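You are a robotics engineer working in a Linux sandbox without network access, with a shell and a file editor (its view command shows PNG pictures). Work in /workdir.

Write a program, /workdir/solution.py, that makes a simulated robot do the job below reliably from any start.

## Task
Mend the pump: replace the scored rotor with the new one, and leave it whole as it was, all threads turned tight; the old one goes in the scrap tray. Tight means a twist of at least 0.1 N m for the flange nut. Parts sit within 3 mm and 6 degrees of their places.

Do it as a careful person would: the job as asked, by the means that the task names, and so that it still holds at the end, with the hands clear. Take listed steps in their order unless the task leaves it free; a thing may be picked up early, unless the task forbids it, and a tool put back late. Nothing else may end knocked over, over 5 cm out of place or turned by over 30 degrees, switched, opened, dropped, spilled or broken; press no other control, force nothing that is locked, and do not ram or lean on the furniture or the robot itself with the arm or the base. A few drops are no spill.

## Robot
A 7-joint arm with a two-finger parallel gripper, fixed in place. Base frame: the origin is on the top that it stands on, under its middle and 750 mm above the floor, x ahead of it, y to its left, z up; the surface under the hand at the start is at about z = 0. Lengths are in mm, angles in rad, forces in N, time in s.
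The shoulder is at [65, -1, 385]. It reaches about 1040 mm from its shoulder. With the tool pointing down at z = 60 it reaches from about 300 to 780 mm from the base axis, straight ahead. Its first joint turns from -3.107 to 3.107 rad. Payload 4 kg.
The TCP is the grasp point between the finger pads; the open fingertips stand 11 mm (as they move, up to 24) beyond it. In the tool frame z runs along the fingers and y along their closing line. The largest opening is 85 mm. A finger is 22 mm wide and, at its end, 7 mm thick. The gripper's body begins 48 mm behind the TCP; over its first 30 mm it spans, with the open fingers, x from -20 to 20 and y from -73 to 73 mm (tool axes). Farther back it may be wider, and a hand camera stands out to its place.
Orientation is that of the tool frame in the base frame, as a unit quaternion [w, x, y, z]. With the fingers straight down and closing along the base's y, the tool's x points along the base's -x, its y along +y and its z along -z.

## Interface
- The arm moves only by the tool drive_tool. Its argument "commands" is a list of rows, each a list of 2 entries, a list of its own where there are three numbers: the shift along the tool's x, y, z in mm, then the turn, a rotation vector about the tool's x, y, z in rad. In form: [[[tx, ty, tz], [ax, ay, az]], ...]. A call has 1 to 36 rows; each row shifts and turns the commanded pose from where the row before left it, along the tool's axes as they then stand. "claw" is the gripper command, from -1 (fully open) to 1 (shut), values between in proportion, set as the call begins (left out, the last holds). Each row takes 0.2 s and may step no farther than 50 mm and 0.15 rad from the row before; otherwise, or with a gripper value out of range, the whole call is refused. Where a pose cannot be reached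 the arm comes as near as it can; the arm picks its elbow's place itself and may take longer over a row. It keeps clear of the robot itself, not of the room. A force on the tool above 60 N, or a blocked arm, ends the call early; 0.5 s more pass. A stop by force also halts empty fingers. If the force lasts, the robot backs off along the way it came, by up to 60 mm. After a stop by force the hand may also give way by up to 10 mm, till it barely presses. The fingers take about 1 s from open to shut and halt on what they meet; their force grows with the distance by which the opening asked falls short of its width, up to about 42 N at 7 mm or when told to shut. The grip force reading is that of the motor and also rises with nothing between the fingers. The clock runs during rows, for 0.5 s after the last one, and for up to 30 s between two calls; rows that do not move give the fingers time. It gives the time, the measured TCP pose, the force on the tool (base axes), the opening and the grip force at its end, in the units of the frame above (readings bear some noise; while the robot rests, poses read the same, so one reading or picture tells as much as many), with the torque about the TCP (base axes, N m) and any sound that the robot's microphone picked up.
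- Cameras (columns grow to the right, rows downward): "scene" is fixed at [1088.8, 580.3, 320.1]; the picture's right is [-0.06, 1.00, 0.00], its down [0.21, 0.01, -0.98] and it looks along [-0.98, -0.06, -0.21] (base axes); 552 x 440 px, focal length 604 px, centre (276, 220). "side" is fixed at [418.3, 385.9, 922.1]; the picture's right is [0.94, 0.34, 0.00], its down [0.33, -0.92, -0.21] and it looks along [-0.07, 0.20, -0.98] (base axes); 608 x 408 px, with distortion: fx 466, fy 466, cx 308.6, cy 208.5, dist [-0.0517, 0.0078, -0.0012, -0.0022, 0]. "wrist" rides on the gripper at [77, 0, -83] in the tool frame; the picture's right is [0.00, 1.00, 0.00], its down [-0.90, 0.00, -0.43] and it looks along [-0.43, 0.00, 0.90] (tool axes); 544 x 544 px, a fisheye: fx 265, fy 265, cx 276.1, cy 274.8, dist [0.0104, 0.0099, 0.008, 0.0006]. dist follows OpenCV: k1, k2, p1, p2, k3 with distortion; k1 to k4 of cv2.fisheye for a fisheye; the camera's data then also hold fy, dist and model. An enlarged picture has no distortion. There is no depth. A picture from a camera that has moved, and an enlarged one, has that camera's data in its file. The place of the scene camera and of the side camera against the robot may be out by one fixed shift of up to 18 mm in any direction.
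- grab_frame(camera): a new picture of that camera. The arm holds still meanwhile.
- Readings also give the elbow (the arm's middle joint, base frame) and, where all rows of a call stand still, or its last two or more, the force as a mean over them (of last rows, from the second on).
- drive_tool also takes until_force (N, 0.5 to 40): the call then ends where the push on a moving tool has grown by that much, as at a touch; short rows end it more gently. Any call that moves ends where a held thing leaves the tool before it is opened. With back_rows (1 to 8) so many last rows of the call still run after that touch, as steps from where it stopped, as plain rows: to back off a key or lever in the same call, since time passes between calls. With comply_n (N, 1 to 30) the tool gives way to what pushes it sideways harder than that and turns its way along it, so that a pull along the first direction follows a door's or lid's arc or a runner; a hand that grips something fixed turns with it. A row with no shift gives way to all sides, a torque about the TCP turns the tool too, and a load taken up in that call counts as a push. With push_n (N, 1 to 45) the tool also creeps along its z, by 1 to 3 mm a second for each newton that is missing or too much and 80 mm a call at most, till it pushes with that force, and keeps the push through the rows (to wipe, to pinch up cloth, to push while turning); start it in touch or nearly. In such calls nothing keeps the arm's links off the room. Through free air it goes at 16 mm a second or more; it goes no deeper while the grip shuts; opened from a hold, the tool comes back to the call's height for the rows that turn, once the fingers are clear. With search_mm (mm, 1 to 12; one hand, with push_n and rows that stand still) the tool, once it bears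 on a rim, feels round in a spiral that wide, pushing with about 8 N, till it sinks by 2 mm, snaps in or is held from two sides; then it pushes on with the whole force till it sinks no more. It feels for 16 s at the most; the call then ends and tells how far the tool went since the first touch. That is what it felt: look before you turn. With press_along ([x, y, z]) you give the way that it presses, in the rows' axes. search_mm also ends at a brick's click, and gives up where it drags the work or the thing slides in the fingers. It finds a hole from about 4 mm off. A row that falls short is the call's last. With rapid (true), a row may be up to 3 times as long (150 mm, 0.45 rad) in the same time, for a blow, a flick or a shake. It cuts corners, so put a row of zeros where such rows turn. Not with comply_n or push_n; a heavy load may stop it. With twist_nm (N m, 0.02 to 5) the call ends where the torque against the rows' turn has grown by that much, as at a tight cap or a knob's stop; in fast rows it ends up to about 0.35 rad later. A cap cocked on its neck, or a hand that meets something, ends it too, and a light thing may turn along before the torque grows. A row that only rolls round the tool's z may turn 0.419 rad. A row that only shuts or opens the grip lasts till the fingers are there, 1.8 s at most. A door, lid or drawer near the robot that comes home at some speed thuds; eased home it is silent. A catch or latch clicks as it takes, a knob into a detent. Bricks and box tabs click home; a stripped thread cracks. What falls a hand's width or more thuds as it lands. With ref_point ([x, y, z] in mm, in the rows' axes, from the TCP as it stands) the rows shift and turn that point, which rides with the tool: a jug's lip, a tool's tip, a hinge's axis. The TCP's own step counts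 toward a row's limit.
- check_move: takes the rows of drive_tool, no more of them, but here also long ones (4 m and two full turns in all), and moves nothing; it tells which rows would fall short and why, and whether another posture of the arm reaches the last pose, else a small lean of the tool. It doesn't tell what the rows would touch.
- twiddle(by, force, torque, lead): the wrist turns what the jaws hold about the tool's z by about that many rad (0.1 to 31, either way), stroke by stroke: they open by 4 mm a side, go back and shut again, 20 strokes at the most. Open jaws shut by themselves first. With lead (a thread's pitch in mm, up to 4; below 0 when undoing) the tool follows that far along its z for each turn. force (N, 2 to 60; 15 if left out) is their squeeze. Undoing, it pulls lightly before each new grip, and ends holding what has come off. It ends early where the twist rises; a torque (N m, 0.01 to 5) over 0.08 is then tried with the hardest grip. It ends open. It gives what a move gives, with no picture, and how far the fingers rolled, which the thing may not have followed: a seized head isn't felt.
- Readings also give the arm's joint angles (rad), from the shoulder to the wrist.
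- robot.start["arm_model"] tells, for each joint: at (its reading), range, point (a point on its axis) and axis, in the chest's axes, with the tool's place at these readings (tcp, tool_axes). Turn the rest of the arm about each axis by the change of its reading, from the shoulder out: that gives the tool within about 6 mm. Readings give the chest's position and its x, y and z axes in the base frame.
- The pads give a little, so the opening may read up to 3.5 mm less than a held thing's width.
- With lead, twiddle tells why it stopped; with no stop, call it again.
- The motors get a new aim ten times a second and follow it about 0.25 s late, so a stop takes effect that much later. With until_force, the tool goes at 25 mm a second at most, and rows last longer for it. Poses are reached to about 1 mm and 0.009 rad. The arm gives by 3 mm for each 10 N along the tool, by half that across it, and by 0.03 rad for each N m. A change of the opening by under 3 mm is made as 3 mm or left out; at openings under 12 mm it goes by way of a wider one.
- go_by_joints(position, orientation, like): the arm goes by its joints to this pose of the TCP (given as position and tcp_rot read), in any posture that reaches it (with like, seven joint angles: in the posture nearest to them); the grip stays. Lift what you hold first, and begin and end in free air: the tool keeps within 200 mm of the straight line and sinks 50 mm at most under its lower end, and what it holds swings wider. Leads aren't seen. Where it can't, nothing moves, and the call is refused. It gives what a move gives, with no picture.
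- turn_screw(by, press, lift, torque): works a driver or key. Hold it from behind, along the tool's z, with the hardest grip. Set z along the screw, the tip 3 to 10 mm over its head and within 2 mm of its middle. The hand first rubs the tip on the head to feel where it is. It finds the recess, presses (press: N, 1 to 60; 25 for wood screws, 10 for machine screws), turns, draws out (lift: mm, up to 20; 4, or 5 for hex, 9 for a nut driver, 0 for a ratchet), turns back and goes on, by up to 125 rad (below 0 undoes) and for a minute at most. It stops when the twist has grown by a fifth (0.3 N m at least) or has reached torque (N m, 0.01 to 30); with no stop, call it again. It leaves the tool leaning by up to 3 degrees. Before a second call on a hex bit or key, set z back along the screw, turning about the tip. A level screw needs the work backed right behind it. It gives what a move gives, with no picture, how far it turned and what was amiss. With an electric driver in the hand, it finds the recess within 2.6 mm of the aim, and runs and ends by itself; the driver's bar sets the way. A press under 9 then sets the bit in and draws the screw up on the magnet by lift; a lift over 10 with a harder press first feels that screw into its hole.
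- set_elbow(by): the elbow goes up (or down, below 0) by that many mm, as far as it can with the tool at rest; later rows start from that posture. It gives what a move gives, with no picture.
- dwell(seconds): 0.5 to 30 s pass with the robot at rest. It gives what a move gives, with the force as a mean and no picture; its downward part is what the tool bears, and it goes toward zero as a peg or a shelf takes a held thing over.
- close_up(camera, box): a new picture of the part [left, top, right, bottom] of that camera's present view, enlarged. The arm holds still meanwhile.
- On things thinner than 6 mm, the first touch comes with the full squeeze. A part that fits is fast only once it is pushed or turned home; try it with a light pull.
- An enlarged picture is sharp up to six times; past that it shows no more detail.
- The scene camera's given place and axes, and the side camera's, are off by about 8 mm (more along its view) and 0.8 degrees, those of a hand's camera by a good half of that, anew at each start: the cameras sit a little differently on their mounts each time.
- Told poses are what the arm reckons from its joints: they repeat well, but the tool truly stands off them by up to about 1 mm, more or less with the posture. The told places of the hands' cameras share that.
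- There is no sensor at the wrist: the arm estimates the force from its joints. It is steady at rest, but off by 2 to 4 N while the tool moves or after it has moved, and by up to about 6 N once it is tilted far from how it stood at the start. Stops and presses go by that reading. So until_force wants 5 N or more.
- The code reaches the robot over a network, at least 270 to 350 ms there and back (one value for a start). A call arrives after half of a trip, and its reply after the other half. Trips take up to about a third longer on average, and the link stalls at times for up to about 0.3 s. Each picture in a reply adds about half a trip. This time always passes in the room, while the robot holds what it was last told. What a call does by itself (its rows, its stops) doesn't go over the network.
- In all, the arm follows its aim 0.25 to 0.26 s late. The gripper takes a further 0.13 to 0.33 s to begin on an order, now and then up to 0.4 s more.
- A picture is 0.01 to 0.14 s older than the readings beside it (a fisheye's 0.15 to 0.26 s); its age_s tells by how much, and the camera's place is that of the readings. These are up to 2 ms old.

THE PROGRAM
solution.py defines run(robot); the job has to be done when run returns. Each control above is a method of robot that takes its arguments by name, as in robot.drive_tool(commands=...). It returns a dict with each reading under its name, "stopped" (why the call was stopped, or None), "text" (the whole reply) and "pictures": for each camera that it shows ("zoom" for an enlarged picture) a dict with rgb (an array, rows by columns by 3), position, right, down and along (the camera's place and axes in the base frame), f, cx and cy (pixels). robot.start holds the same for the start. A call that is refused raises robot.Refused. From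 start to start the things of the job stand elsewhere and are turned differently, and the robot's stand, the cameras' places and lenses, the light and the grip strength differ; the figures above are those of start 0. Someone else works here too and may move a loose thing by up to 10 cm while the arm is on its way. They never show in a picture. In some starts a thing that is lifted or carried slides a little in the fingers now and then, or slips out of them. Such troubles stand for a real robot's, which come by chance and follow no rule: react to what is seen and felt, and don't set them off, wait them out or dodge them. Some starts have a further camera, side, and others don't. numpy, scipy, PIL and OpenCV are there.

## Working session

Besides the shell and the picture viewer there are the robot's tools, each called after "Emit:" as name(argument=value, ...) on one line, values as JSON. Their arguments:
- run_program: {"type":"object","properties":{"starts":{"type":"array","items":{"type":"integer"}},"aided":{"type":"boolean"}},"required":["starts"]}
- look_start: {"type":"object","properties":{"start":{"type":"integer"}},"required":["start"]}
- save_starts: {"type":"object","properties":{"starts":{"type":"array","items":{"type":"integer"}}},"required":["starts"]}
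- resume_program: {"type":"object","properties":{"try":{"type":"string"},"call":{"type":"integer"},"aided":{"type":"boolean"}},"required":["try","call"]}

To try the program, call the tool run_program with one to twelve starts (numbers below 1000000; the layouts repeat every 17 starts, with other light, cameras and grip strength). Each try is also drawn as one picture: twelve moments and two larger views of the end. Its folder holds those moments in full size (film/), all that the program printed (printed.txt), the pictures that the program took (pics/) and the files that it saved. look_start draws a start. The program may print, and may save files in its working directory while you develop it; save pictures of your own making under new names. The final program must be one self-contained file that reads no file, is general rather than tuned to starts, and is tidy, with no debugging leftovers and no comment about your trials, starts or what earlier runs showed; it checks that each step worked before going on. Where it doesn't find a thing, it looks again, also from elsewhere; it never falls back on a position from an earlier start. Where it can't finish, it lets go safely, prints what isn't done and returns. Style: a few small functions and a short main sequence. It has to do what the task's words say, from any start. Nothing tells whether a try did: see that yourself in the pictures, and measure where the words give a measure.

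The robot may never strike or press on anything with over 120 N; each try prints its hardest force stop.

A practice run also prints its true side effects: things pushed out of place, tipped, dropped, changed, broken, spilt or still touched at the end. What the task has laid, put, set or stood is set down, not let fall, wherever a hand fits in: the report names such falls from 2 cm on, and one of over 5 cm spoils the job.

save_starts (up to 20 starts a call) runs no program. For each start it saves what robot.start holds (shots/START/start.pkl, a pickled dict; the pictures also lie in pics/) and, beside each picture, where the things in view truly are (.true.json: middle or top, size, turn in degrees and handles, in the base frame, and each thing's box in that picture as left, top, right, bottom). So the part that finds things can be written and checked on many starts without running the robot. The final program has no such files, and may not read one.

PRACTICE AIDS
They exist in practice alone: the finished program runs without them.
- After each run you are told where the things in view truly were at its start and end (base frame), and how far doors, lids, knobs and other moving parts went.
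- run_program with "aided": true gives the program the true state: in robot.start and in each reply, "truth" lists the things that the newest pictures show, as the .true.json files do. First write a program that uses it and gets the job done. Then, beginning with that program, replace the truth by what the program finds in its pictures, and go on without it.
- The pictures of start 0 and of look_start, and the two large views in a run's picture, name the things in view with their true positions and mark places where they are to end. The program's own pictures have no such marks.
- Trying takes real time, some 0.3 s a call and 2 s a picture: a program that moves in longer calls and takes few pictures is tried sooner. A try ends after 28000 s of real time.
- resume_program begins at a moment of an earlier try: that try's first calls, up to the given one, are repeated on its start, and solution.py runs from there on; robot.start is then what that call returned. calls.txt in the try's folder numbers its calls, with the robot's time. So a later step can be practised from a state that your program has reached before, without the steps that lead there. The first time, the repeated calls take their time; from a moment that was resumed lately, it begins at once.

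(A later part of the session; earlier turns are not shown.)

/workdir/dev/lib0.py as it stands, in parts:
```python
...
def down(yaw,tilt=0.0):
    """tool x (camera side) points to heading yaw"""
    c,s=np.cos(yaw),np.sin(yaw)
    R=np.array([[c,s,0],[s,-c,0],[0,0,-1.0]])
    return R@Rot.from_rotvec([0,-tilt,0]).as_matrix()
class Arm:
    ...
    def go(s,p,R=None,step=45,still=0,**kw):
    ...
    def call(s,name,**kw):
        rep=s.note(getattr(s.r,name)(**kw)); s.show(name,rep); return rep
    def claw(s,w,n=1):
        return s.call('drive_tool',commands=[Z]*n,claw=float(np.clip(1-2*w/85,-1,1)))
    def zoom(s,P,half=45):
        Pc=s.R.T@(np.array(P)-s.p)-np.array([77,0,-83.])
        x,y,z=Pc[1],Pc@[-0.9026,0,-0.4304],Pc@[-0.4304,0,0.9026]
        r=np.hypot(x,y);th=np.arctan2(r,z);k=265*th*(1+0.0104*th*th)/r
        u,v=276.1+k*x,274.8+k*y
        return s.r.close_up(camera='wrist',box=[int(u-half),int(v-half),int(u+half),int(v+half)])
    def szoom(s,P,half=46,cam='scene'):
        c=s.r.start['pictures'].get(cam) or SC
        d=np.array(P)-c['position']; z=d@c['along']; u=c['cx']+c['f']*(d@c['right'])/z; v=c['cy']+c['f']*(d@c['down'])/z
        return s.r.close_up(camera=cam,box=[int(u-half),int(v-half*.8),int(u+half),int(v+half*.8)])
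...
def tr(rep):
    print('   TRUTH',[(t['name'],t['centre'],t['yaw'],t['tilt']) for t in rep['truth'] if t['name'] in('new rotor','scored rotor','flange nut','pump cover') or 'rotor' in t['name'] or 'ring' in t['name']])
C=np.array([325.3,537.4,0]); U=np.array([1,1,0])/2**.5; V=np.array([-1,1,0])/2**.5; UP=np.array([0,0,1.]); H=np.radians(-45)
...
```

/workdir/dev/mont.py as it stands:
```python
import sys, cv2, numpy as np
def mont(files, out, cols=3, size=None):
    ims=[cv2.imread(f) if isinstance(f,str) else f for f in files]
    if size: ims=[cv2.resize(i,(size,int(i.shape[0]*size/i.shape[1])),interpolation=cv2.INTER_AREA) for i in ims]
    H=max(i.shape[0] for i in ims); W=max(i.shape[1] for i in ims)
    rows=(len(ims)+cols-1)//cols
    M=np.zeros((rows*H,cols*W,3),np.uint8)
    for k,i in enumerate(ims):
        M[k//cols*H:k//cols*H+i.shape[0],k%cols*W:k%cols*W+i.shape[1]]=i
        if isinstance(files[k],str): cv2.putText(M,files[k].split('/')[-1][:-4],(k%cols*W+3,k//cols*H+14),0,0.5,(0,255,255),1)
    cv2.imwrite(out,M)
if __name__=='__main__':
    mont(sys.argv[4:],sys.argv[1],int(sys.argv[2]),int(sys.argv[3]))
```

View /workdir/dev/a.png

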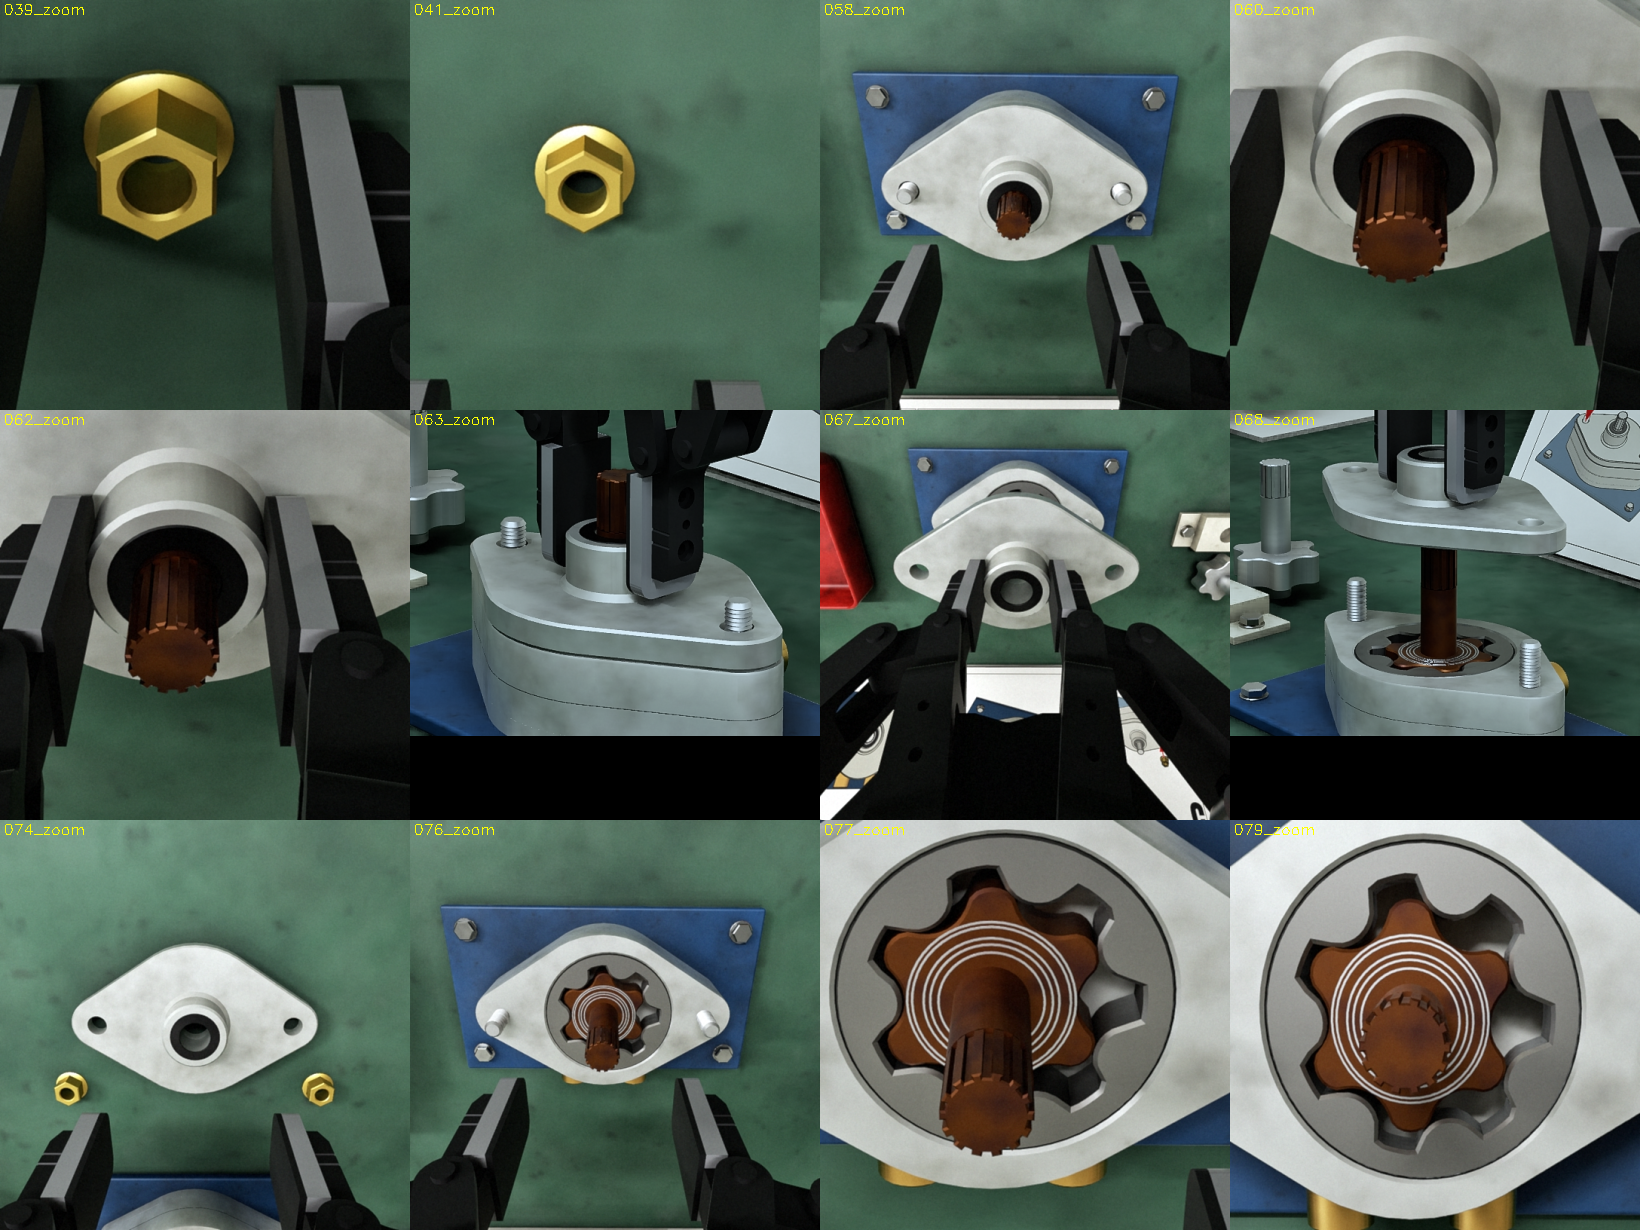

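```bash
cd /workdir; cat dev/lib0.py - > solution.py <<'E'
def run(robot):
    a=Arm(robot)
    a.cR=down(H); a.cp=C+130*UP+60*V
    p0=np.array([353.3,410.3,0]); p1=np.array([452.3,508.5,0]); pc=np.array([430.3,431.2,0])
    a.go(C+130*UP,claw=1-2*32/85)
    a.go(C+70*UP,step=15)
    a.claw(0)
    a.go(C+100*UP,step=3,until_force=15)
    tr(a.zoom(C+70*UP,70))
    a.go(C+125*UP)
    T=np.array([452,693,0.])
    a.go(T+125*UP)
    a.go(T+70*UP)
    a.go(T+50*UP,step=1.5,until_force=5)
    a.claw(34)
    a.go(T+130*UP)
    tr(a.zoom(T+10*UP,110))
    a.go(C+130*UP+70*V)
    a.zoom(C+36*UP,55)
    N=np.array([153,451,0.])
    a.go(N+130*UP+70*V)
    a.zoom(N+22*UP,45)
    a.go(N+130*UP,down(np.radians(165-90-120)))
    a.zoom(N+40*UP,45)
    a.go(N+57*UP,step=15)
    a.zoom(N+40*UP,70)
    a.claw(0)
    a.go(N+120*UP,step=15)
    tr(a.zoom(N+95*UP,70))
    a.go(C+120*UP,down(H))
    a.go(C+90*UP)
    tr(a.zoom(C+50*UP,70))
    a.go(C+66*UP,step=1.5,until_force=6)
    tr(a.zoom(C+50*UP,70))
    a.claw(48)
    a.go(C+130*UP)
    a.go(C+130*UP+70*V)
    tr(a.zoom(C+36*UP,55))
    a.go(pc+130*UP)
    a.go(pc+36*UP,step=15)
    a.claw(0)
    a.go(pc+125*UP,step=15)
    a.go(C+125*UP)
    tr(a.zoom(C+105*UP,150))
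    a.go(C+92*UP,step=2,until_force=6)
    tr(a.zoom(C+65*UP,150))
    a.go(C+66*UP,step=2,until_force=6)
    tr(a.zoom(C+45*UP,150))
E
```

```text
(no output)
```

Emit:
resume_program(try="runs/006_start0", call=65, aided=true)

```text
start 0: the program ran to its end; ended at 568 s after 42 calls; force stops 0; side effects: none; picture: runs/007_start0/film.png
truly, at the start (base frame, mm): new rotor middle [153.0, 451.0, 33.0], turned 165.0 degrees; pump cover middle [325.0, 537.0, 49.0], turned 45.0 degrees; flange nut middle [290.0, 502.0, 51.0], turned 45.0 degrees; flange nut middle [361.0, 573.0, 51.0], turned 45.0 degrees; scored rotor middle [325.0, 537.0, 46.0], turned 45.0 degrees; pump scrap top [452.0, 693.0, 4.0], turned 45.0 degrees; red flat connector middle [-3.0, 258.0, 8.0], turned -45.0 degrees; blue flat connector middle [32.0, 223.0, 8.0], turned -45.0 degrees; leaflet middle [138.0, 764.0, 133.0], turned 44.0 degrees; yellow flat connector middle [67.0, 188.0, 8.0], turned -45.0 degrees
truly, at the end (base frame, mm): outer rotor middle [323.0, 535.0, 29.0], turned 45.0 degrees; new rotor middle [153.0, 451.0, 33.0], turned 165.0 degrees; pump cover middle [430.0, 431.0, 13.0], turned 45.0 degrees; flange nut middle [353.0, 410.0, 5.0], turned -135.0 degrees; flange nut middle [452.0, 508.0, 5.0], turned -135.0 degrees; scored rotor middle [414.0, 648.0, 65.0], turned 44.0 degrees; pump scrap top [452.0, 693.0, 4.0], turned 45.0 degrees; scrap tray middle [452.0, 693.0, 16.0], turned 45.0 degrees; leaflet middle [138.0, 764.0, 133.0], turned 44.0 degrees; blue flat connector middle [32.0, 223.0, 8.0], turned -45.0 degrees; red flat connector middle [-3.0, 258.0, 8.0], turned -45.0 degrees; yellow flat connector middle [67.0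, 188.0, 8.0], turned -45.0 degrees
0.03] w 48.0 0.0 q3,7 [1.133, -1.332] []
   TRUTH [('outer rotor', [323.0, 535.0, 29.0], 45.0, 0), ('new rotor', [153.0, 451.0, 33.0], 165.0, 0), ('pump cover', [430.0, 431.0, 13.0], 45.0, 0), ('flange nut', [353.0, 410.0, 5.0], -135.0, 0), ('flange nut', [452.0, 508.0, 5.0], -135.0, 0), ('scored rotor', [414.0, 648.0, 65.0], 44.0, 0)]
go t 549.1 p [391.6 385.8 129.6] h -45.0 err [-38.7 -45.4  -0.4] [10. -2. -0.] F [0.0, 1.0, -0.5] M [0.12, -0.26, 0.06] w 48.0 0.1 q3,7 [1.143, -0.801] []
go t 552.2 p [392.5 386.7  36.4] h -45.0 err [-37.8 -44.5   0.4] [11. -0. -0.] F [0.1, 0.2, -0.4] M [0.09, -0.11, 0.1] w 48.0 0.1 q3,7 [1.016, -0.731] []
drive_tool t 554.0 p [392.5 386.8  36.3] h -45.0 err [-37.8 -44.4   0.3] [11. -0. -0.] F [0.3, 0.0, -0.3] M [0.09, -0.07, 0.09] w 0.0 33.2 q3,7 [1.016, -0.731] ['mean force: [0.28, 0.11, -0.32]']
go t 556.2 p [392.4 385.6 124.6] h -45.0 err [-37.9 -45.6  -0.4] [12. -3. -0.] F [0.4, 0.8, -0.6] M [0.02, 0.01, -0.03] w 0.0 32.8 q3,7 [1.133, -0.798] []
go t 557.9 p [286.7 491.6 125.5] h -45.2 err [-38.6 -45.8   0.5] [ 9. -4. -3.] F [0.5, -0.4, -0.1] M [0.27, -0.17, 0.09] w 0.0 32.7 q3,7 [1.14, -1.15] []
   TRUTH [('outer rotor', [323.0, 535.0, 29.0], 45.0, 0), ('new rotor', [153.0, 451.0, 33.0], 165.0, 0), ('pump cover', [430.0, 431.0, 13.0], 45.0, 0), ('flange nut', [353.0, 410.0, 5.0], -135.0, 0), ('flange nut', [452.0, 508.0, 5.0], -135.0, 0), ('scored rotor', [414.0, 648.0, 65.0], 44.0, 0)]
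go t 562.9 p [287.  492.   93.1] h -45.0 err [-38.3 -45.4   1.1] [10. -2. -0.] F [0.4, 0.8, 0.0] M [-0.06, -0.2, 0.14] w 0.0 32.9 q3,7 [1.094, -1.127] []
   TRUTH [('outer rotor', [323.0, 535.0, 29.0], 45.0, 0), ('new rotor', [153.0, 451.0, 33.0], 165.0, 0), ('pump cover', [430.0, 431.0, 13.0], 45.0, 0), ('flange nut', [353.0, 410.0, 5.0], -135.0, 0), ('flange nut', [452.0, 508.0, 5.0], -135.0, 0), ('scored rotor', [414.0, 648.0, 65.0], 44.0, 0)]
go t 566.9 p [287.1 491.4  71.5] h -45.2 err [-38.2 -46.    0. ] [10. -2. -3.] F [1.3, 0.4, 0.4] M [0.03, 0.04, 0.04] w 0.0 33.1 q3,7 [1.077, -1.11] ["stopped in row 13: the force on the tool changed by as much as was asked; the commanded pose now lies on the row's line, as far along as the tool got"]
   TRUTH [('outer rotor', [323.0, 535.0, 29.0], 45.0, 0), ('new rotor', [153.0, 451.0, 33.0], 165.0, 0), ('pump cover', [430.0, 431.0, 13.0], 45.0, 0), ('flange nut', [353.0, 410.0, 5.0], -135.0, 0), ('flange nut', [452.0, 508.0, 5.0], -135.0, 0), ('scored rotor', [414.0, 648.0, 65.0], 44.0, 0)]
```

```bash
cd /workdir; cut -c1-360 runs/007_start0/printed.txt | head -16;  python3 dev/mont.py dev/a.png 4 410 $(ls runs/007_start0/pics/*_zoom.png | tail -n +2 | head -4); sed -n 64,80p runs/007_start0/calls.txt
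```

```text
go t 498.7 p [324.7 537.4 130.6] h -44.8 err [-0.6  0.   0.6] [3. 7. 4.] F [-0.3, 1.1, -0.6] M [-0.03, -0.01, 0.0] w 31.9 0.1 q3,7 [0.826, -1.384] []
go t 500.4 p [325.4 537.   69.9] h -44.8 err [ 0.1 -0.4 -0.1] [-2.  5.  4.] F [0.0, -0.5, -0.1] M [0.16, -0.24, -0.08] w 31.9 0.0 q3,7 [0.798, -1.351] []
drive_tool t 502.1 p [325.5 537.5  70. ] h -44.8 err [0.2 0.1 0. ] [3. 3. 4.] F [1.6, 1.7, -0.8] M [0.17, -0.29, -0.06] w 13.9 41.5 q3,7 [0.798, -1.349] ['mean force: [0.55, 0.53, -0.41]']
go t 505.0 p [325.1 537.4 100.4] h -44.8 err [-0.2  0.   0.4] [-0.  4.  4.] F [0.3, 0.4, -3.0] M [0.09, -0.19, -0.14] w 13.9 41.9 q3,7 [0.813, -1.368] []
   TRUTH [('outer rotor', [323.0, 535.0, 29.0], 45.0, 0), ('new rotor', [153.0, 451.0, 33.0], 165.0, 0), ('pump cover', [430.0, 431.0, 13.0], 45.0, 0), ('flange nut', [353.0, 410.0, 5.0], -135.0, 0), ('flange nut', [452.0, 508.0, 5.0], -135.0, 0), ('scored rotor', [325.0, 537.0, 76.0], 45.0, 0)]
go t 506.6 p [324.6 537.8 124.8] h -44.8 err [-0.7  0.4 -0.2] [-0.  4.  4.] F [-0.5, 1.1, -3.0] M [0.1, -0.16, -0.23] w 13.9 41.1 q3,7 [0.827, -1.384] []
go t 509.9 p [412.7 644.6 124.1] h -45.2 err [-39.3 -48.4  -0.9] [ 5.  2. -3.] F [0.2, -0.9, -2.1] M [0.41, 0.14, 0.08] w 13.9 41.9 q3,7 [1.082, -1.847] ['out of reach, approached as far as the arm can: row 4 (row 4: joint 4 at its end (1 is at the shoulder); short by 22.0 mm and 0.0 rad)']
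go t 511.2 p [414.2 647.6  87.4] h -45.2 err [-37.8 -45.4  17.4] [11. -5. -3.] F [-0.4, -5.0, 20.5] M [-0.03, 0.02, -0.05] w 13.9 41.7 q3,7 [1.203, -1.803] []
go t 513.0 p [414.3 647.7  87.5] h -45.1 err [-37.7 -45.3   0. ] [13. -5. -2.] F [0.0, -1.0, -0.5] M [0.14, -0.03, -0.08] w 13.9 42.0 q3,7 [1.19, -1.784] ["stopped in row 5: the force on the tool changed by as much as was asked; the commanded pose now lies on the row's line, as far along as the tool got"]
drive_tool t 514.7 p [414.  647.8  86.8] h -45.2 err [-38.  -45.2  -0.7] [14. -4. -3.] F [0.7, -0.2, -1.1] M [0.17, 0.09, -0.12] w 34.0 0.1 q3,7 [1.189, -1.784] ['mean force: [0.42, -0.4, -0.69]']
go t 515.8 p [414.2 647.  128.5] h -45.0 err [-37.8 -46.   -1.5] [13. -5. -0.] F [0.0, -0.4, -1.4] M [0.23, 0.01, -0.09] w 34.0 0.1 q3,7 [1.196, -1.827] []
   TRUTH [('new rotor', [153.0, 451.0, 33.0], 165.0, 0), ('pump cover', [430.0, 431.0, 13.0], 45.0, 0), ('flange nut', [353.0, 410.0, 5.0], -135.0, 0), ('flange nut', [452.0, 508.0, 5.0], -135.0, 0), ('scored rotor', [414.0, 648.0, 65.0], 44.0, 0)]
go t 519.9 p [238.4 541.7 127.2] h -45.2 err [-37.4 -45.2  -2.8] [16. -4. -3.] F [0.3, 0.2, -0.1] M [0.14, -0.24, 0.01] w 34.0 0.1 q3,7 [1.157, -1.318] []
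go t 522.5 p [ 66.2 455.3 125.7] h -45.0 err [-37.3 -45.2  -4.3] [16. -4. -0.] F [-0.6, 0.1, 0.3] M [0.22, -0.2, -0.14] w 34.0 0.2 q3,7 [1.182, -1.368] []
go t 524.6 p [115.3 405.3 124.8] h -45.2 err [-37.7 -45.7  -5.2] [16. -4. -3.] F [0.9, 0.3, -0.8] M [0.12, 0.05, 0.12] w 34.0 0.1 q3,7 [1.194, -1.138] []
go t 527.8 p [114.  406.8  51.3] h -45.2 err [-39.  -44.2  -5.7] [14. -4. -3.] F [-0.5, 0.6, -0.5] M [0.34, -0.02, 0.13] w 34.0 0.1 q3,7 [1.052, -1.035] []
64 496.9 s drive_tool
65 497.2 s close_up
66 498.7 s drive_tool
67 500.4 s drive_tool
68 502.1 s drive_tool
69 505.0 s drive_tool
70 505.4 s close_up
71 506.6 s drive_tool
72 509.9 s drive_tool
73 511.2 s drive_tool
74 513.0 s drive_tool
75 514.7 s drive_tool
76 515.8 s drive_tool
77 516.2 s close_up
78 519.9 s drive_tool
79 520.3 s close_up
80 522.5 s drive_tool
```

View /workdir/dev/a.png

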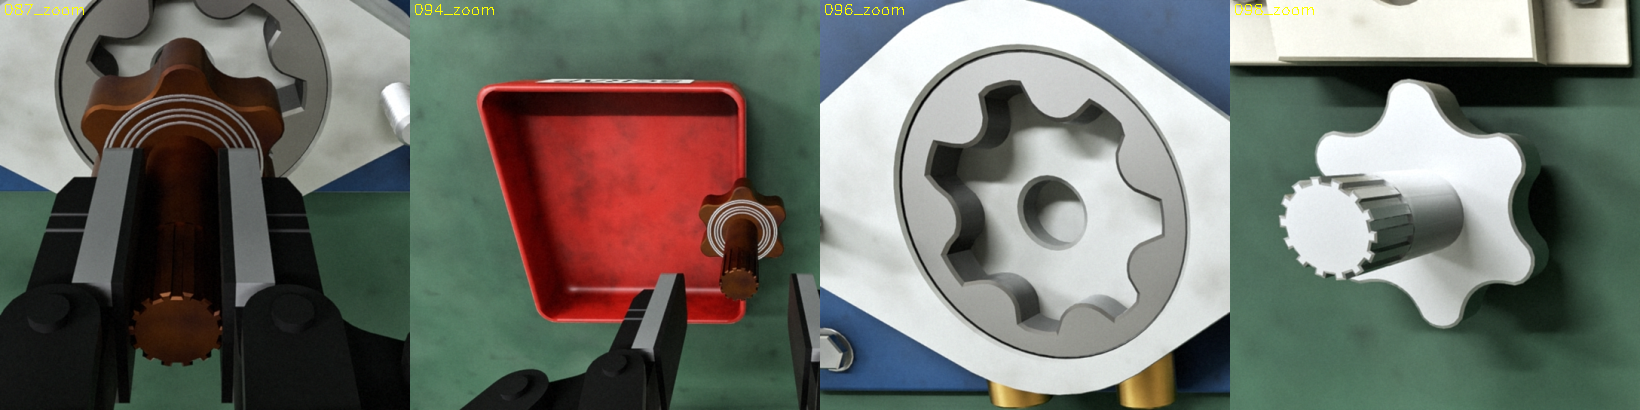

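```bash
cd /workdir; cat dev/lib0.py - > solution.py <<'E'
def run(robot):
    a=Arm(robot)
    a.cR=down(H); a.cp=C+130*UP+60*V
    p0=np.array([353.3,410.3,0]); p1=np.array([452.3,508.5,0]); pc=np.array([430.3,431.2,0])
    Rt=down(np.radians(60),np.radians(-28)); print(Rt)
    if Rt[0,2]<0: Rt=down(np.radians(60),np.radians(28))
    a.go(C+130*UP,Rt,claw=1-2*32/85)
    a.go(C+70*UP-np.array([0.5,0.866,0])*5,step=15)
    a.zoom(C+70*UP,70)
    a.claw(0)
    a.szoom(C+60*UP)
    a.go(a.cp+30*UP,step=3,until_force=15)
    tr(a.zoom(C+70*UP,70))
    a.go(a.cp+25*UP)
    T=np.array([445,683,0.])
    a.go(T+125*UP)
    a.go(T+70*UP)
    a.go(T+50*UP,step=1.5,until_force=5)
    a.szoom(T+30*UP,70)
    a.claw(34)
    a.go(T+130*UP)
    tr(a.zoom(T+10*UP,110))
    a.go(C+130*UP+70*V,down(H))
    a.zoom(C+36*UP,55)
    N=np.array([153,451,0.])
    a.go(N+130*UP+70*V)
    a.zoom(N+22*UP,45)
    a.go(N+130*UP,down(np.radians(165-90-120)))
    a.zoom(N+40*UP,45)
    a.go(N+57*UP,step=15)
    a.zoom(N+40*UP,70)
    a.claw(0)
    a.go(N+120*UP,step=15)
    tr(a.zoom(N+95*UP,70))
    a.go(C+120*UP,down(H))
    a.go(C+90*UP)
    tr(a.zoom(C+50*UP,70))
    a.go(C+66*UP,step=1.5,until_force=6)
    tr(a.zoom(C+50*UP,70))
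    a.claw(48)
    a.go(C+130*UP)
    a.go(C+130*UP+70*V)
    tr(a.zoom(C+36*UP,55))
    a.go(pc+130*UP)
    a.go(pc+36*UP,step=15)
    a.claw(0)
    a.go(pc+125*UP,step=15)
    a.go(C+125*UP)
    tr(a.zoom(C+105*UP,150))
    a.go(C+92*UP,step=2,until_force=6)
    tr(a.zoom(C+65*UP,150))
    a.go(C+66*UP,step=2,until_force=6)
    tr(a.zoom(C+45*UP,150))
E
sed -i "s/print('   TRUTH',\[(t\['name'\],t\['centre'\],t\['yaw'\],t\['tilt'\])/print('   T',*['%s %s %d %d;'%(t['name'][:5],[int(x) for x in t['centre']],t['yaw'],t['tilt'])/" dev/lib0.py solution.py; grep -n "'   T'" solution.py
```

```text
59:    print('   T',*['%s %s %d %d;'%(t['name'][:5],[int(x) for x in t['centre']],t['yaw'],t['tilt']) for t in rep['truth'] if t['name'] in('new rotor','scored rotor','flange nut','pump cover') or 'rotor' in t['name'] or 'ring' in t['name']])
```

Emit:
resume_program(try="runs/006_start0", call=65, aided=true)

```text
start 0: the program ran to its end; ended at 574 s after 45 calls; force stops 0; side effects: pump cover is still touched; picture: runs/008_start0/film.png
truly, at the start (base frame, mm): new rotor middle [153.0, 451.0, 33.0], turned 165.0 degrees; pump cover middle [325.0, 537.0, 49.0], turned 45.0 degrees; flange nut middle [290.0, 502.0, 51.0], turned 45.0 degrees; flange nut middle [361.0, 573.0, 51.0], turned 45.0 degrees; scored rotor middle [325.0, 537.0, 46.0], turned 45.0 degrees; pump scrap top [452.0, 693.0, 4.0], turned 45.0 degrees; red flat connector middle [-3.0, 258.0, 8.0], turned -45.0 degrees; blue flat connector middle [32.0, 223.0, 8.0], turned -45.0 degrees; leaflet middle [138.0, 764.0, 133.0], turned 44.0 degrees; yellow flat connector middle [67.0, 188.0, 8.0], turned -45.0 degrees
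truly, at the end (base frame, mm): outer rotor middle [323.0, 535.0, 29.0], turned 45.0 degrees; new rotor middle [325.0, 537.0, 46.0], turned 165.0 degrees; pump cover middle [325.0, 537.0, 49.0], turned 45.0 degrees; flange nut middle [353.0, 410.0, 5.0], turned -135.0 degrees; flange nut middle [452.0, 508.0, 5.0], turned -135.0 degrees; scored rotor middle [447.0, 688.0, 37.0], turned 45.0 degrees; pump scrap top [452.0, 693.0, 4.0], turned 45.0 degrees; scrap tray middle [452.0, 693.0, 16.0], turned 45.0 degrees; leaflet middle [138.0, 764.0, 133.0], turned 44.0 degrees; blue flat connector middle [32.0, 223.0, 8.0], turned -45.0 degrees; red flat connector middle [-3.0, 258.0, 8.0], turned -45.0 degrees; yellow flat connector middle [67.0, 188.0, 8.0], turned -45.0 degrees; bolt middle [622.0, 863.0, 9.0], turned 45.0 degrees
[353, 410, 5] -135 0; flang [452, 508, 5] -135 0; score [447, 688, 37] 45 0;
drive_tool t 549.5 p [325.3 538.   71.7] h -44.8 err [ 0.   0.6 -0.4] [-4.  2.  4.] F [1.2, -0.3, -0.7] M [0.03, 0.18, -0.15] w 48.0 0.0 q3,7 [0.7, -1.41] ['mean force: [1.54, 0.11, -1.33]']
go t 551.0 p [325.1 537.6 130.5] h -44.8 err [-0.2  0.2  0.5] [-3. -1.  4.] F [1.0, 0.4, -0.7] M [0.15, 0.12, 0.06] w 48.0 0.1 q3,7 [0.73, -1.442] []
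go t 553.0 p [276.4 587.5 130.3] h -44.8 err [0.6 0.6 0.3] [-4.  2.  4.] F [0.0, -0.1, -0.7] M [0.18, -0.09, 0.09] w 48.0 0.2 q3,7 [0.726, -1.597] []
   T outer [323, 535, 29] 45 0; new r [325, 537, 46] 165 0; pump  [430, 431, 13] 45 0; flang [353, 410, 5] -135 0; flang [452, 508, 5] -135 0; score [447, 688, 37] 45 0;
go t 555.5 p [430.8 430.5 130.6] h -44.8 err [ 0.5 -0.7  0.6] [-1.  3.  4.] F [-0.3, 1.5, -0.3] M [-0.15, 0.05, 0.11] w 48.0 0.2 q3,7 [0.71, -1.145] []
go t 558.6 p [429.7 432.   36.5] h -44.8 err [-0.6  0.8  0.5] [-4.  2.  4.] F [0.1, -0.1, 1.0] M [0.22, -0.14, 0.18] w 48.0 0.1 q3,7 [0.644, -1.093] []
drive_tool t 560.5 p [430.6 431.4  36.7] h -44.8 err [0.3 0.2 0.7] [-4.  2.  4.] F [0.6, -0.1, 1.7] M [0.17, -0.07, 0.18] w 31.9 42.3 q3,7 [0.644, -1.091] ['mean force: [0.18, -0.42, 0.82]']
go t 562.6 p [430.2 431.6 126. ] h -44.8 err [-0.1  0.4  1. ] [-4. -0.  4.] F [0.6, 1.3, -2.0] M [0.03, 0.01, -0.12] w 31.9 41.6 q3,7 [0.705, -1.15] []
go t 564.4 p [325.2 536.8 125.1] h -44.8 err [-0.1 -0.6  0.1] [-7. -1.  3.] F [0.9, 0.1, -1.5] M [0.06, 0.07, 0.02] w 31.9 42.1 q3,7 [0.728, -1.442] []
   T outer [323, 535, 29] 45 0; new r [325, 537, 46] 165 0; pump  [325, 536, 101] 45 0; flang [353, 410, 5] -135 0; flang [452, 508, 5] -135 0; score [447, 688, 37] 45 0;
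go t 569.3 p [325.1 537.7  93.1] h -44.8 err [-0.2  0.3  1.1] [-4.  2.  3.] F [1.0, -0.7, -1.4] M [0.23, 0.17, 0.02] w 31.9 41.4 q3,7 [0.7, -1.428] []
   T outer [323, 535, 29] 45 0; new r [325, 537, 46] 165 0; pump  [325, 537, 69] 45 0; flang [353, 410, 5] -135 0; flang [452, 508, 5] -135 0; score [447, 688, 37] 45 0;
go t 573.5 p [325.4 538.1  73.2] h -44.8 err [0.1 0.7 0. ] [-4.  2.  3.] F [1.0, -0.1, -1.7] M [0.27, 0.06, 0.04] w 31.9 41.8 q3,7 [0.681, -1.421] ["stopped in row 13: the force on the tool changed by as much as was asked; the commanded pose now lies on the row's line, as far along as the tool got"]
   T outer [323, 535, 29] 45 0; new r [325, 537, 46] 165 0; pump  [325, 537, 49] 45 0; flang [353, 410, 5] -135 0; flang [452, 508, 5] -135 0; score [447, 688, 37] 45 0;
```

```bash
cd /workdir; cut -c1-300 runs/008_start0/printed.txt | head -34 | tail -31; tail -1 runs/008_start0/calls.txt;  python3 dev/mont.py dev/a.png 5 330 $(ls runs/008_start0/pics/*_zoom.png | tail -n +2)
cat dev/lib0.py - > solution.py <<'E'
def run(robot):
    a=Arm(robot)
    a.cR=down(H); a.cp=C+73.2*UP
    p0=np.array([353.3,410.3,0]); p1=np.array([452.3,508.5,0])
    a.claw(48)
    a.go(C+110*UP)
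    a.go(p0+110*UP,claw=1-2*26/85)
    a.go(p0+28.3*UP,step=15)
    a.claw(0)
    a.go(p0+100*UP)
    n=C-50*U
    a.go(n+100*UP)
    tr(a.zoom(n+55*UP))
    a.go(n+85*UP,step=5)
    tr(a.zoom(n+55*UP))
    a.go(n+74*UP,step=0.7,until_force=5)
    tr(a.zoom(n+55*UP))
    a.szoom(n+55*UP)
    for i in range(6):
        rep=a.call('twiddle',by=6.28 if i==0 else 31,lead=1.25,force=30,torque=0.2)
        tr(a.zoom(n+55*UP))
        if rep['stopped']: break
    a.szoom(n+55*UP)
E
```

```text
go t 501.1 p [325.4 537.3 130.1] h 60.3 err [ 0.1 -0.1  0.1] [-7. -1.  3.] F [0.0, -0.6, -0.7] M [0.27, -0.09, 0.1] w 31.9 0.1 q3,7 [0.084, 0.291] []
go t 503.0 p [322.3 533.   69.9] h 60.1 err [-0.5 -0.1 -0.1] [-5.  0.  1.] F [0.0, 0.0, -0.2] M [0.26, -0.07, -0.06] w 31.9 0.0 q3,7 [-0.002, 0.291] []
drive_tool t 505.4 p [322.4 533.   70.1] h 60.1 err [-0.4 -0.1  0.1] [-5.  0.  1.] F [0.1, -0.1, -0.1] M [0.22, -0.12, -0.07] w 13.9 41.2 q3,7 [-0.002, 0.291] ['mean force: [0.12, 0.04, 0.0]']
go t 509.0 p [322.7 533.2  99.8] h 60.1 err [-0.1  0.1 -0.2] [-5.  0.  1.] F [0.5, -0.1, -1.7] M [0.3, -0.07, -0.03] w 13.9 41.9 q3,7 [0.031, 0.288] []
   T outer [323, 535, 29] 45 0; new r [153, 451, 33] 165 0; pump  [430, 431, 13] 45 0; flang [353, 410, 5] -135 0; flang [452, 508, 5] -135 0; score [325, 538, 76] 45 0;
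go t 510.8 p [322.5 533.8 124.1] h 60.1 err [-0.3  0.7 -0.9] [-6.  2.  1.] F [-0.4, 0.5, -2.6] M [0.11, -0.18, -0.05] w 13.9 41.1 q3,7 [0.068, 0.283] []
go t 513.5 p [444.5 683.5 124.7] h 60.0 err [-0.5  0.5 -0.3] [-1.  5.  3.] F [-0.7, -0.6, -2.1] M [0.22, -0.28, -0.11] w 13.9 41.9 q3,7 [0.253, 0.244] []
go t 515.5 p [444.2 683.7  69.1] h 60.0 err [-0.8  0.7 -0.9] [-1.  5.  3.] F [-0.5, -1.0, -2.3] M [0.4, -0.26, -0.06] w 13.9 41.6 q3,7 [0.22, 0.258] []
go t 518.1 p [444.8 684.4  61.3] h 60.1 err [-0.2  1.4  0. ] [-0.  3.  3.] F [0.0, 0.3, 0.5] M [0.19, -0.24, 0.16] w 13.9 42.0 q3,7 [0.216, 0.258] ["stopped in row 9: the force on the tool changed by as much as was asked; the commanded pose now lies on the row's line, as far along as the tool got"]
drive_tool t 520.4 p [444.3 683.7  61.6] h 60.1 err [-0.7  0.7  0.3] [-0.  3.  3.] F [0.2, 0.8, -0.1] M [0.03, -0.15, 0.1] w 34.0 0.1 q3,7 [0.215, 0.26] ['mean force: [0.21, 0.74, 0.14]']
go t 521.9 p [444.5 683.6 129.7] h 60.1 err [-0.5  0.6 -0.3] [-0.  3.  3.] F [-0.4, 0.2, -0.6] M [0.25, -0.4, -0.06] w 34.0 0.0 q3,7 [0.241, 0.23] []
   T outer [323, 535, 29] 45 0; new r [153, 451, 33] 165 0; pump  [430, 431, 13] 45 0; flang [353, 410, 5] -135 0; flang [452, 508, 5] -135 0; score [447, 688, 37] 45 0;
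go t 526.3 p [275.2 586.8 130.8] h -44.9 err [-0.6 -0.1  0.8] [-4.  2.  1.] F [-0.6, 0.1, -0.7] M [0.17, -0.06, -0.06] w 34.0 0.0 q3,7 [0.738, -1.592] []
go t 529.5 p [104.8 499.9 131.5] h -44.8 err [ 1.3 -0.6  1.5] [-5.  4.  4.] F [-0.7, 0.0, -1.0] M [0.01, -0.06, 0.05] w 34.0 0.0 q3,7 [0.75, -1.642] []
go t 532.1 p [153.6 450.2 130.8] h -44.8 err [ 0.6 -0.8  0.8] [-6.  2.  4.] F [-0.1, 0.8, 0.0] M [0.0, -0.08, 0.21] w 34.0 0.2 q3,7 [0.73, -1.477] []
go t 534.5 p [153.3 450.8  58.1] h -44.8 err [ 0.3 -0.2  1.1] [-6.  2.  4.] F [0.1, 0.2, -0.8] M [0.17, -0.07, 0.07] w 34.0 0.2 q3,7 [0.623, -1.375] []
drive_tool t 536.8 p [153.  451.2  58.8] h -44.8 err [0.  0.2 1.8] [-4.  2.  4.] F [0.3, 1.0, -0.9] M [0.15, -0.13, 0.08] w 13.9 42.1 q3,7 [0.623, -1.374] ['mean force: [0.37, 0.64, -0.82]']
go t 538.7 p [152.7 451.4 121.8] h -44.8 err [-0.3  0.4  1.8] [-3.  3.  4.] F [1.1, 0.1, -3.1] M [0.32, -0.06, -0.07] w 13.9 41.9 q3,7 [0.717, -1.464] []
   T outer [323, 535, 29] 45 0; new r [152, 451, 96] 165 0; pump  [430, 431, 13] 45 0; flang [353, 410, 5] -135 0; flang [452, 508, 5] -135 0; score [447, 688, 37] 45 0;
go t 541.3 p [324.9 538.1 120. ] h -44.8 err [-0.4  0.7  0. ] [-4.  2.  4.] F [0.2, 0.3, -1.9] M [-0.02, -0.09, -0.09] w 13.9 42.0 q3,7 [0.723, -1.438] []
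go t 542.5 p [325.4 537.9  89.8] h -44.8 err [ 0.1  0.5 -0.2] [-4.  2.  4.] F [0.4, 0.6, -2.4] M [-0.04, -0.09, -0.17] w 13.9 42.7 q3,7 [0.716, -1.415] []
   T outer [323, 535, 29] 45 0; new r [324, 538, 64] 165 0; pump  [430, 431, 13] 45 0; flang [353, 410, 5] -135 0; flang [452, 508, 5] -135 0; score [447, 688, 37] 45 0;
go t 547.2 p [325.8 537.6  72.1] h -44.8 err [0.5 0.2 0. ] [-3. -1.  4.] F [2.6, 1.0, -2.7] M [-0.07, 0.14, -0.04] w 13.9 41.8 q3,7 [0.7, -1.41] ["stopped in row 16: the force on the tool changed by as much as was asked; the commanded pose now lies on the row's line, as far along as the tool got"]
   T outer [323, 535, 29] 45 0; new r [325, 537, 46] 165 0; pump  [430, 431, 13] 45 0; flang [353, 410, 5] -135 0; flang [452, 508, 5] -135 0; score [447, 688, 37] 45 0;
drive_tool t 549.5 p [325.3 538.   71.7] h -44.8 err [ 0.   0.6 -0.4] [-4.  2.  4.] F [1.2, -0.3, -0.7] M [0.03, 0.18, -0.15] w 48.0 0.0 q3,7 [0.7, -1.41] ['mean force: [1.54, 0.11, -1.33]']
go t 551.0 p [325.1 537.6 130.5] h -44.8 err [-0.2  0.2  0.5] [-3. -1.  4.] F [1.0, 0.4, -0.7] M [0.15, 0.12, 0.06] w 48.0 0.1 q3,7 [0.73, -1.442] []
go t 553.0 p [276.4 587.5 130.3] h -44.8 err [0.6 0.6 0.3] [-4.  2.  4.] F [0.0, -0.1, -0.7] M [0.18, -0.09, 0.09] w 48.0 0.2 q3,7 [0.726, -1.597] []
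   T outer [323, 535, 29] 45 0; new r [325, 537, 46] 165 0; pump  [430, 431, 13] 45 0; flang [353, 410, 5] -135 0; flang [452, 508, 5] -135 0; score [447, 688, 37] 45 0;
go t 555.5 p [430.8 430.5 130.6] h -44.8 err [ 0.5 -0.7  0.6] [-1.  3.  4.] F [-0.3, 1.5, -0.3] M [-0.15, 0.05, 0.11] w 48.0 0.2 q3,7 [0.71, -1.145] []
go t 558.6 p [429.7 432.   36.5] h -44.8 err [-0.6  0.8  0.5] [-4.  2.  4.] F [0.1, -0.1, 1.0] M [0.22, -0.14, 0.18] w 48.0 0.1 q3,7 [0.644, -1.093] []
drive_tool t 560.5 p [430.6 431.4  36.7] h -44.8 err [0.3 0.2 0.7] [-4.  2.  4.] F [0.6, -0.1, 1.7] M [0.17, -0.07, 0.18] w 31.9 42.3 q3,7 [0.644, -1.091] ['mean force: [0.18, -0.42, 0.82]']
110 573.9 s close_up
```

View /workdir/dev/a.png

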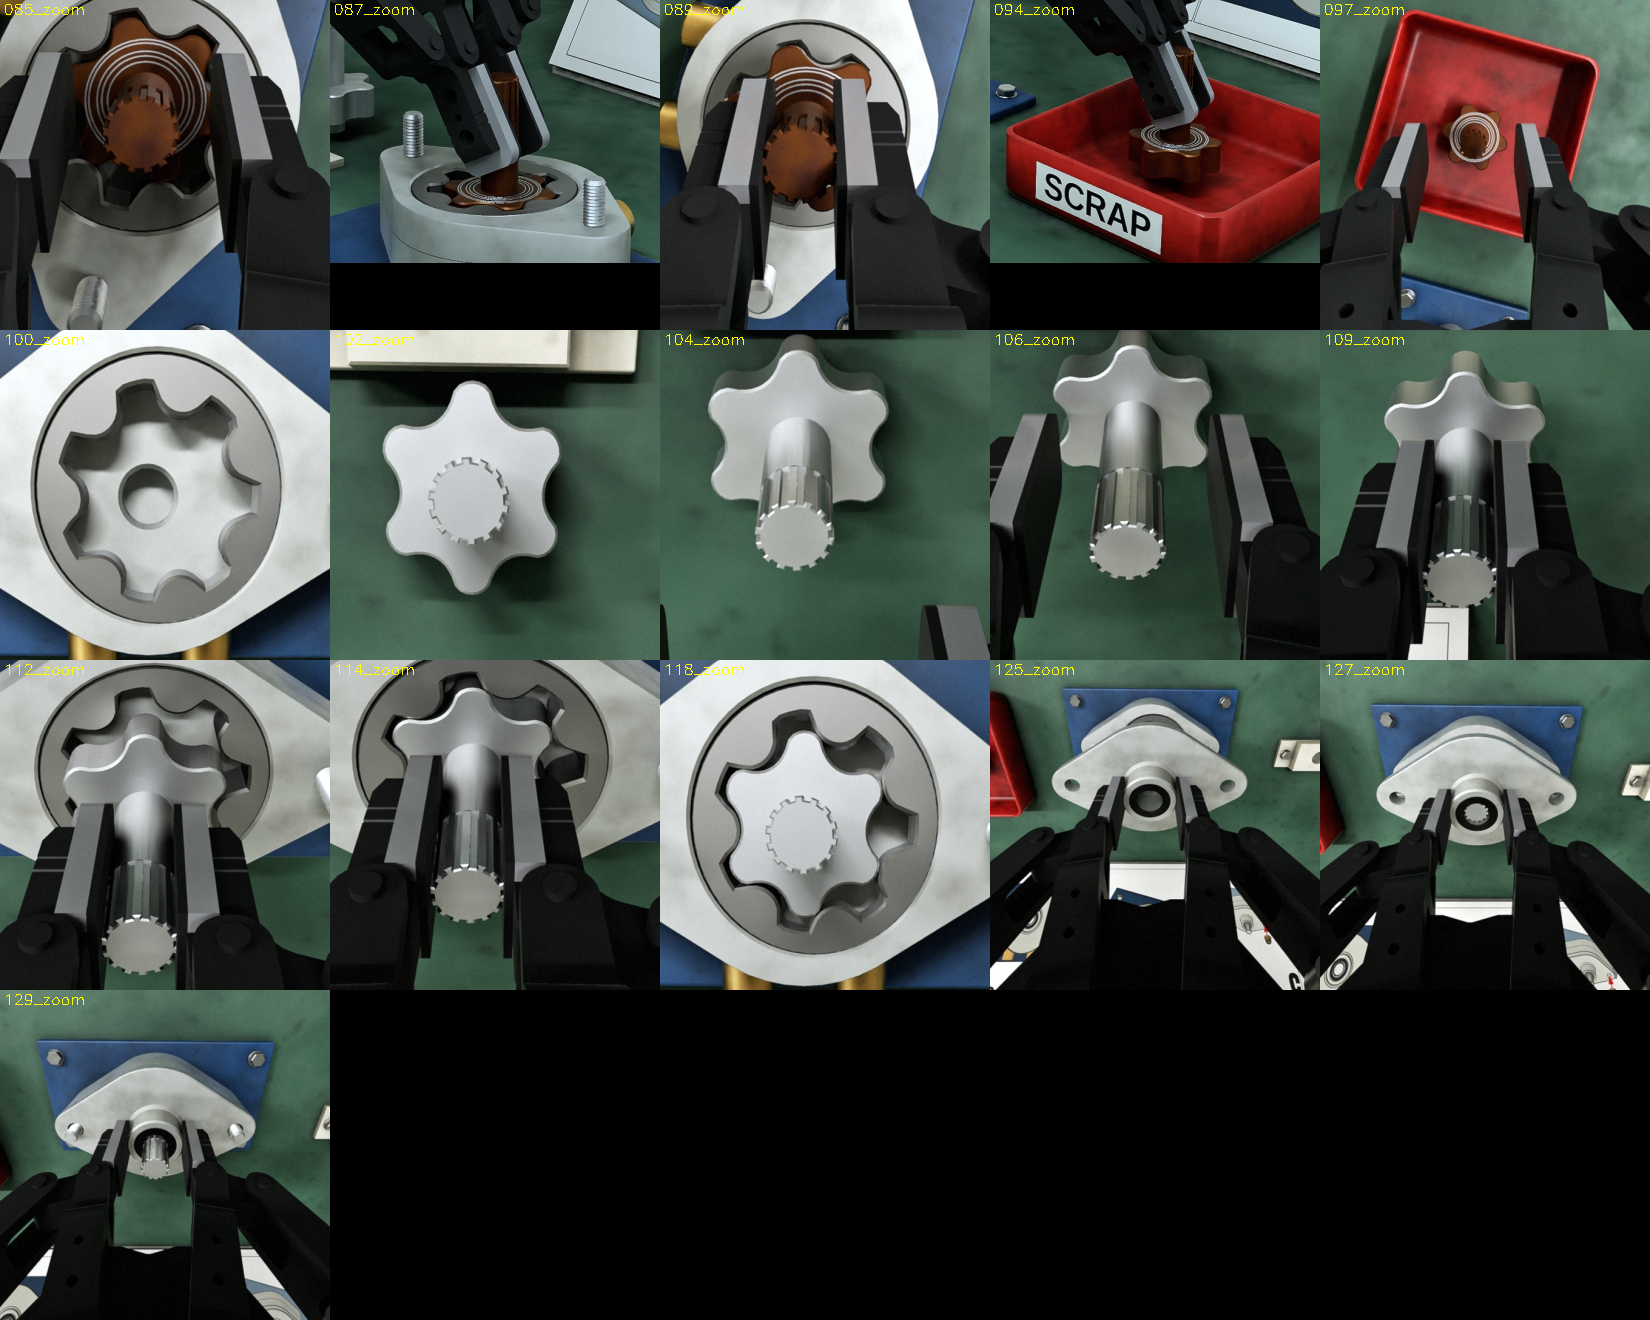

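Emit:
resume_program(try="runs/008_start0", call=110, aided=true)

```text
start 0: the program ran to its end; ended at 790 s after 22 calls; force stops 0; side effects: none; picture: runs/009_start0/film.png
truly, at the start (base frame, mm): new rotor middle [153.0, 451.0, 33.0], turned 165.0 degrees; pump cover middle [325.0, 537.0, 49.0], turned 45.0 degrees; flange nut middle [290.0, 502.0, 51.0], turned 45.0 degrees; flange nut middle [361.0, 573.0, 51.0], turned 45.0 degrees; scored rotor middle [325.0, 537.0, 46.0], turned 45.0 degrees; pump scrap top [452.0, 693.0, 4.0], turned 45.0 degrees; red flat connector middle [-3.0, 258.0, 8.0], turned -45.0 degrees; blue flat connector middle [32.0, 223.0, 8.0], turned -45.0 degrees; leaflet middle [138.0, 764.0, 133.0], turned 44.0 degrees; yellow flat connector middle [67.0, 188.0, 8.0], turned -45.0 degrees
truly, at the end (base frame, mm): outer rotor middle [323.0, 535.0, 29.0], turned 45.0 degrees; new rotor middle [325.0, 537.0, 46.0], turned 165.0 degrees; pump cover middle [325.0, 537.0, 49.0], turned 45.0 degrees; flange nut middle [290.0, 502.0, 51.0], turned -154.0 degrees; flange nut middle [452.0, 508.0, 5.0], turned -135.0 degrees; scored rotor middle [447.0, 688.0, 37.0], turned 45.0 degrees; pump scrap top [452.0, 693.0, 4.0], turned 45.0 degrees; scrap tray middle [452.0, 693.0, 16.0], turned 45.0 degrees; leaflet middle [138.0, 764.0, 133.0], turned 44.0 degrees; blue flat connector middle [32.0, 223.0, 8.0], turned -45.0 degrees; red flat connector middle [-3.0, 258.0, 8.0], turned -45.0 degrees; yellow flat connector middle [67.0, 188.0, 8.0], turned -45.0 degrees
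score [447, 688, 37] 45 0;
go t 587.2 p [289.7 501.9  85. ] h -44.8 err [-0.2 -0.1  0. ] [-3. -1.  3.] F [0.5, -0.8, 0.6] M [0.29, -0.03, 0.26] w 12.8 42.1 q3,7 [0.661, -1.379] []
   T outer [323, 535, 29] 45 0; new r [325, 537, 46] 165 0; pump  [325, 537, 49] 45 0; flang [289, 501, 62] -135 0; flang [452, 508, 5] -135 0; score [447, 688, 37] 45 0;
go t 591.0 p [290.4 502.9  81.2] h -44.8 err [0.5 0.9 0. ] [0. 0. 3.] F [0.1, 1.3, 0.6] M [0.16, -0.11, 0.28] w 12.8 41.9 q3,7 [0.656, -1.377] ["stopped in row 12: the force on the tool changed by as much as was asked; the commanded pose now lies on the row's line, as far along as the tool got"]
   T outer [323, 535, 29] 45 0; new r [325, 537, 46] 165 0; pump  [325, 537, 49] 45 0; flang [290, 502, 58] -135 0; flang [452, 508, 5] -135 0; score [447, 688, 37] 45 0;
twiddle t 624.6 p [290.4 503.1  79. ] h -44.6 err [ 0.5  1.1 -2.2] [-4. 10.  8.] F [0.2, 0.9, -0.1] M [0.07, 0.12, 0.12] w 19.9 0.1 q3,7 [0.426, -1.532] ['mean force: [0.36, 1.05, -0.04]', 'fingers rolled: 6.283', 'strokes: 4']
   T outer [323, 535, 29] 45 0; new r [325, 537, 46] 165 0; pump  [325, 537, 49] 45 0; flang [290, 502, 57] -134 0; flang [452, 508, 5] -135 0; score [447, 688, 37] 45 0;
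twiddle t 687.5 p [290.6 503.2  76. ] h -134.8 err [ 0.7  1.2 -5.2] [  -12.    12. -1568.] F [1.1, 0.6, 0.0] M [0.09, 0.14, 0.01] w 19.9 0.0 q3,7 [0.649, -2.937] ['mean force: [1.1, 0.26, 0.13]', 'fingers rolled: 14.137', 'strokes: 6']
   T outer [323, 535, 29] 45 0; new r [325, 537, 46] 165 0; pump  [325, 537, 49] 45 0; flang [290, 502, 54] 135 0; flang [452, 508, 5] -135 0; score [447, 688, 37] 45 0;
twiddle t 748.4 p [289.9 502.5  73.9] h -134.8 err [-0.   0.5 -7.3] [   -9.    13. -1568.] F [0.4, -0.2, 0.2] M [0.3, -0.08, -0.01] w 19.9 0.0 q3,7 [0.642, -2.93] ['mean force: [0.5, -0.43, 0.16]', 'fingers rolled: 12.566', 'strokes: 5']
   T outer [323, 535, 29] 45 0; new r [325, 537, 46] 165 0; pump  [325, 537, 49] 45 0; flang [290, 502, 52] 135 0; flang [452, 508, 5] -135 0; score [447, 688, 37] 45 0;
twiddle t 788.2 p [290.7 502.8  74. ] h -3.7 err [ 0.8  0.8 -7.2] [ 13.  17. 721.] F [-0.6, 0.2, -1.0] M [0.31, -0.14, -0.03] w 19.9 0.1 q3,7 [0.098, -1.077] ['mean force: [-0.58, 0.26, -1.02]', 'fingers rolled: 4.73', 'strokes: 4', 'stopped: the twist at the wrist rose to the torque asked for']
   T outer [323, 535, 29] 45 0; new r [325, 537, 46] 165 0; pump  [325, 537, 49] 45 0; flang [290, 502, 51] -154 0; flang [452, 508, 5] -135 0; score [447, 688, 37] 45 0;
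```

```bash
cd /workdir; python3 dev/mont.py dev/a.png 5 330 $(ls runs/009_start0/pics/*_zoom.png | tail -n +2)
```

```text
(no output)
```

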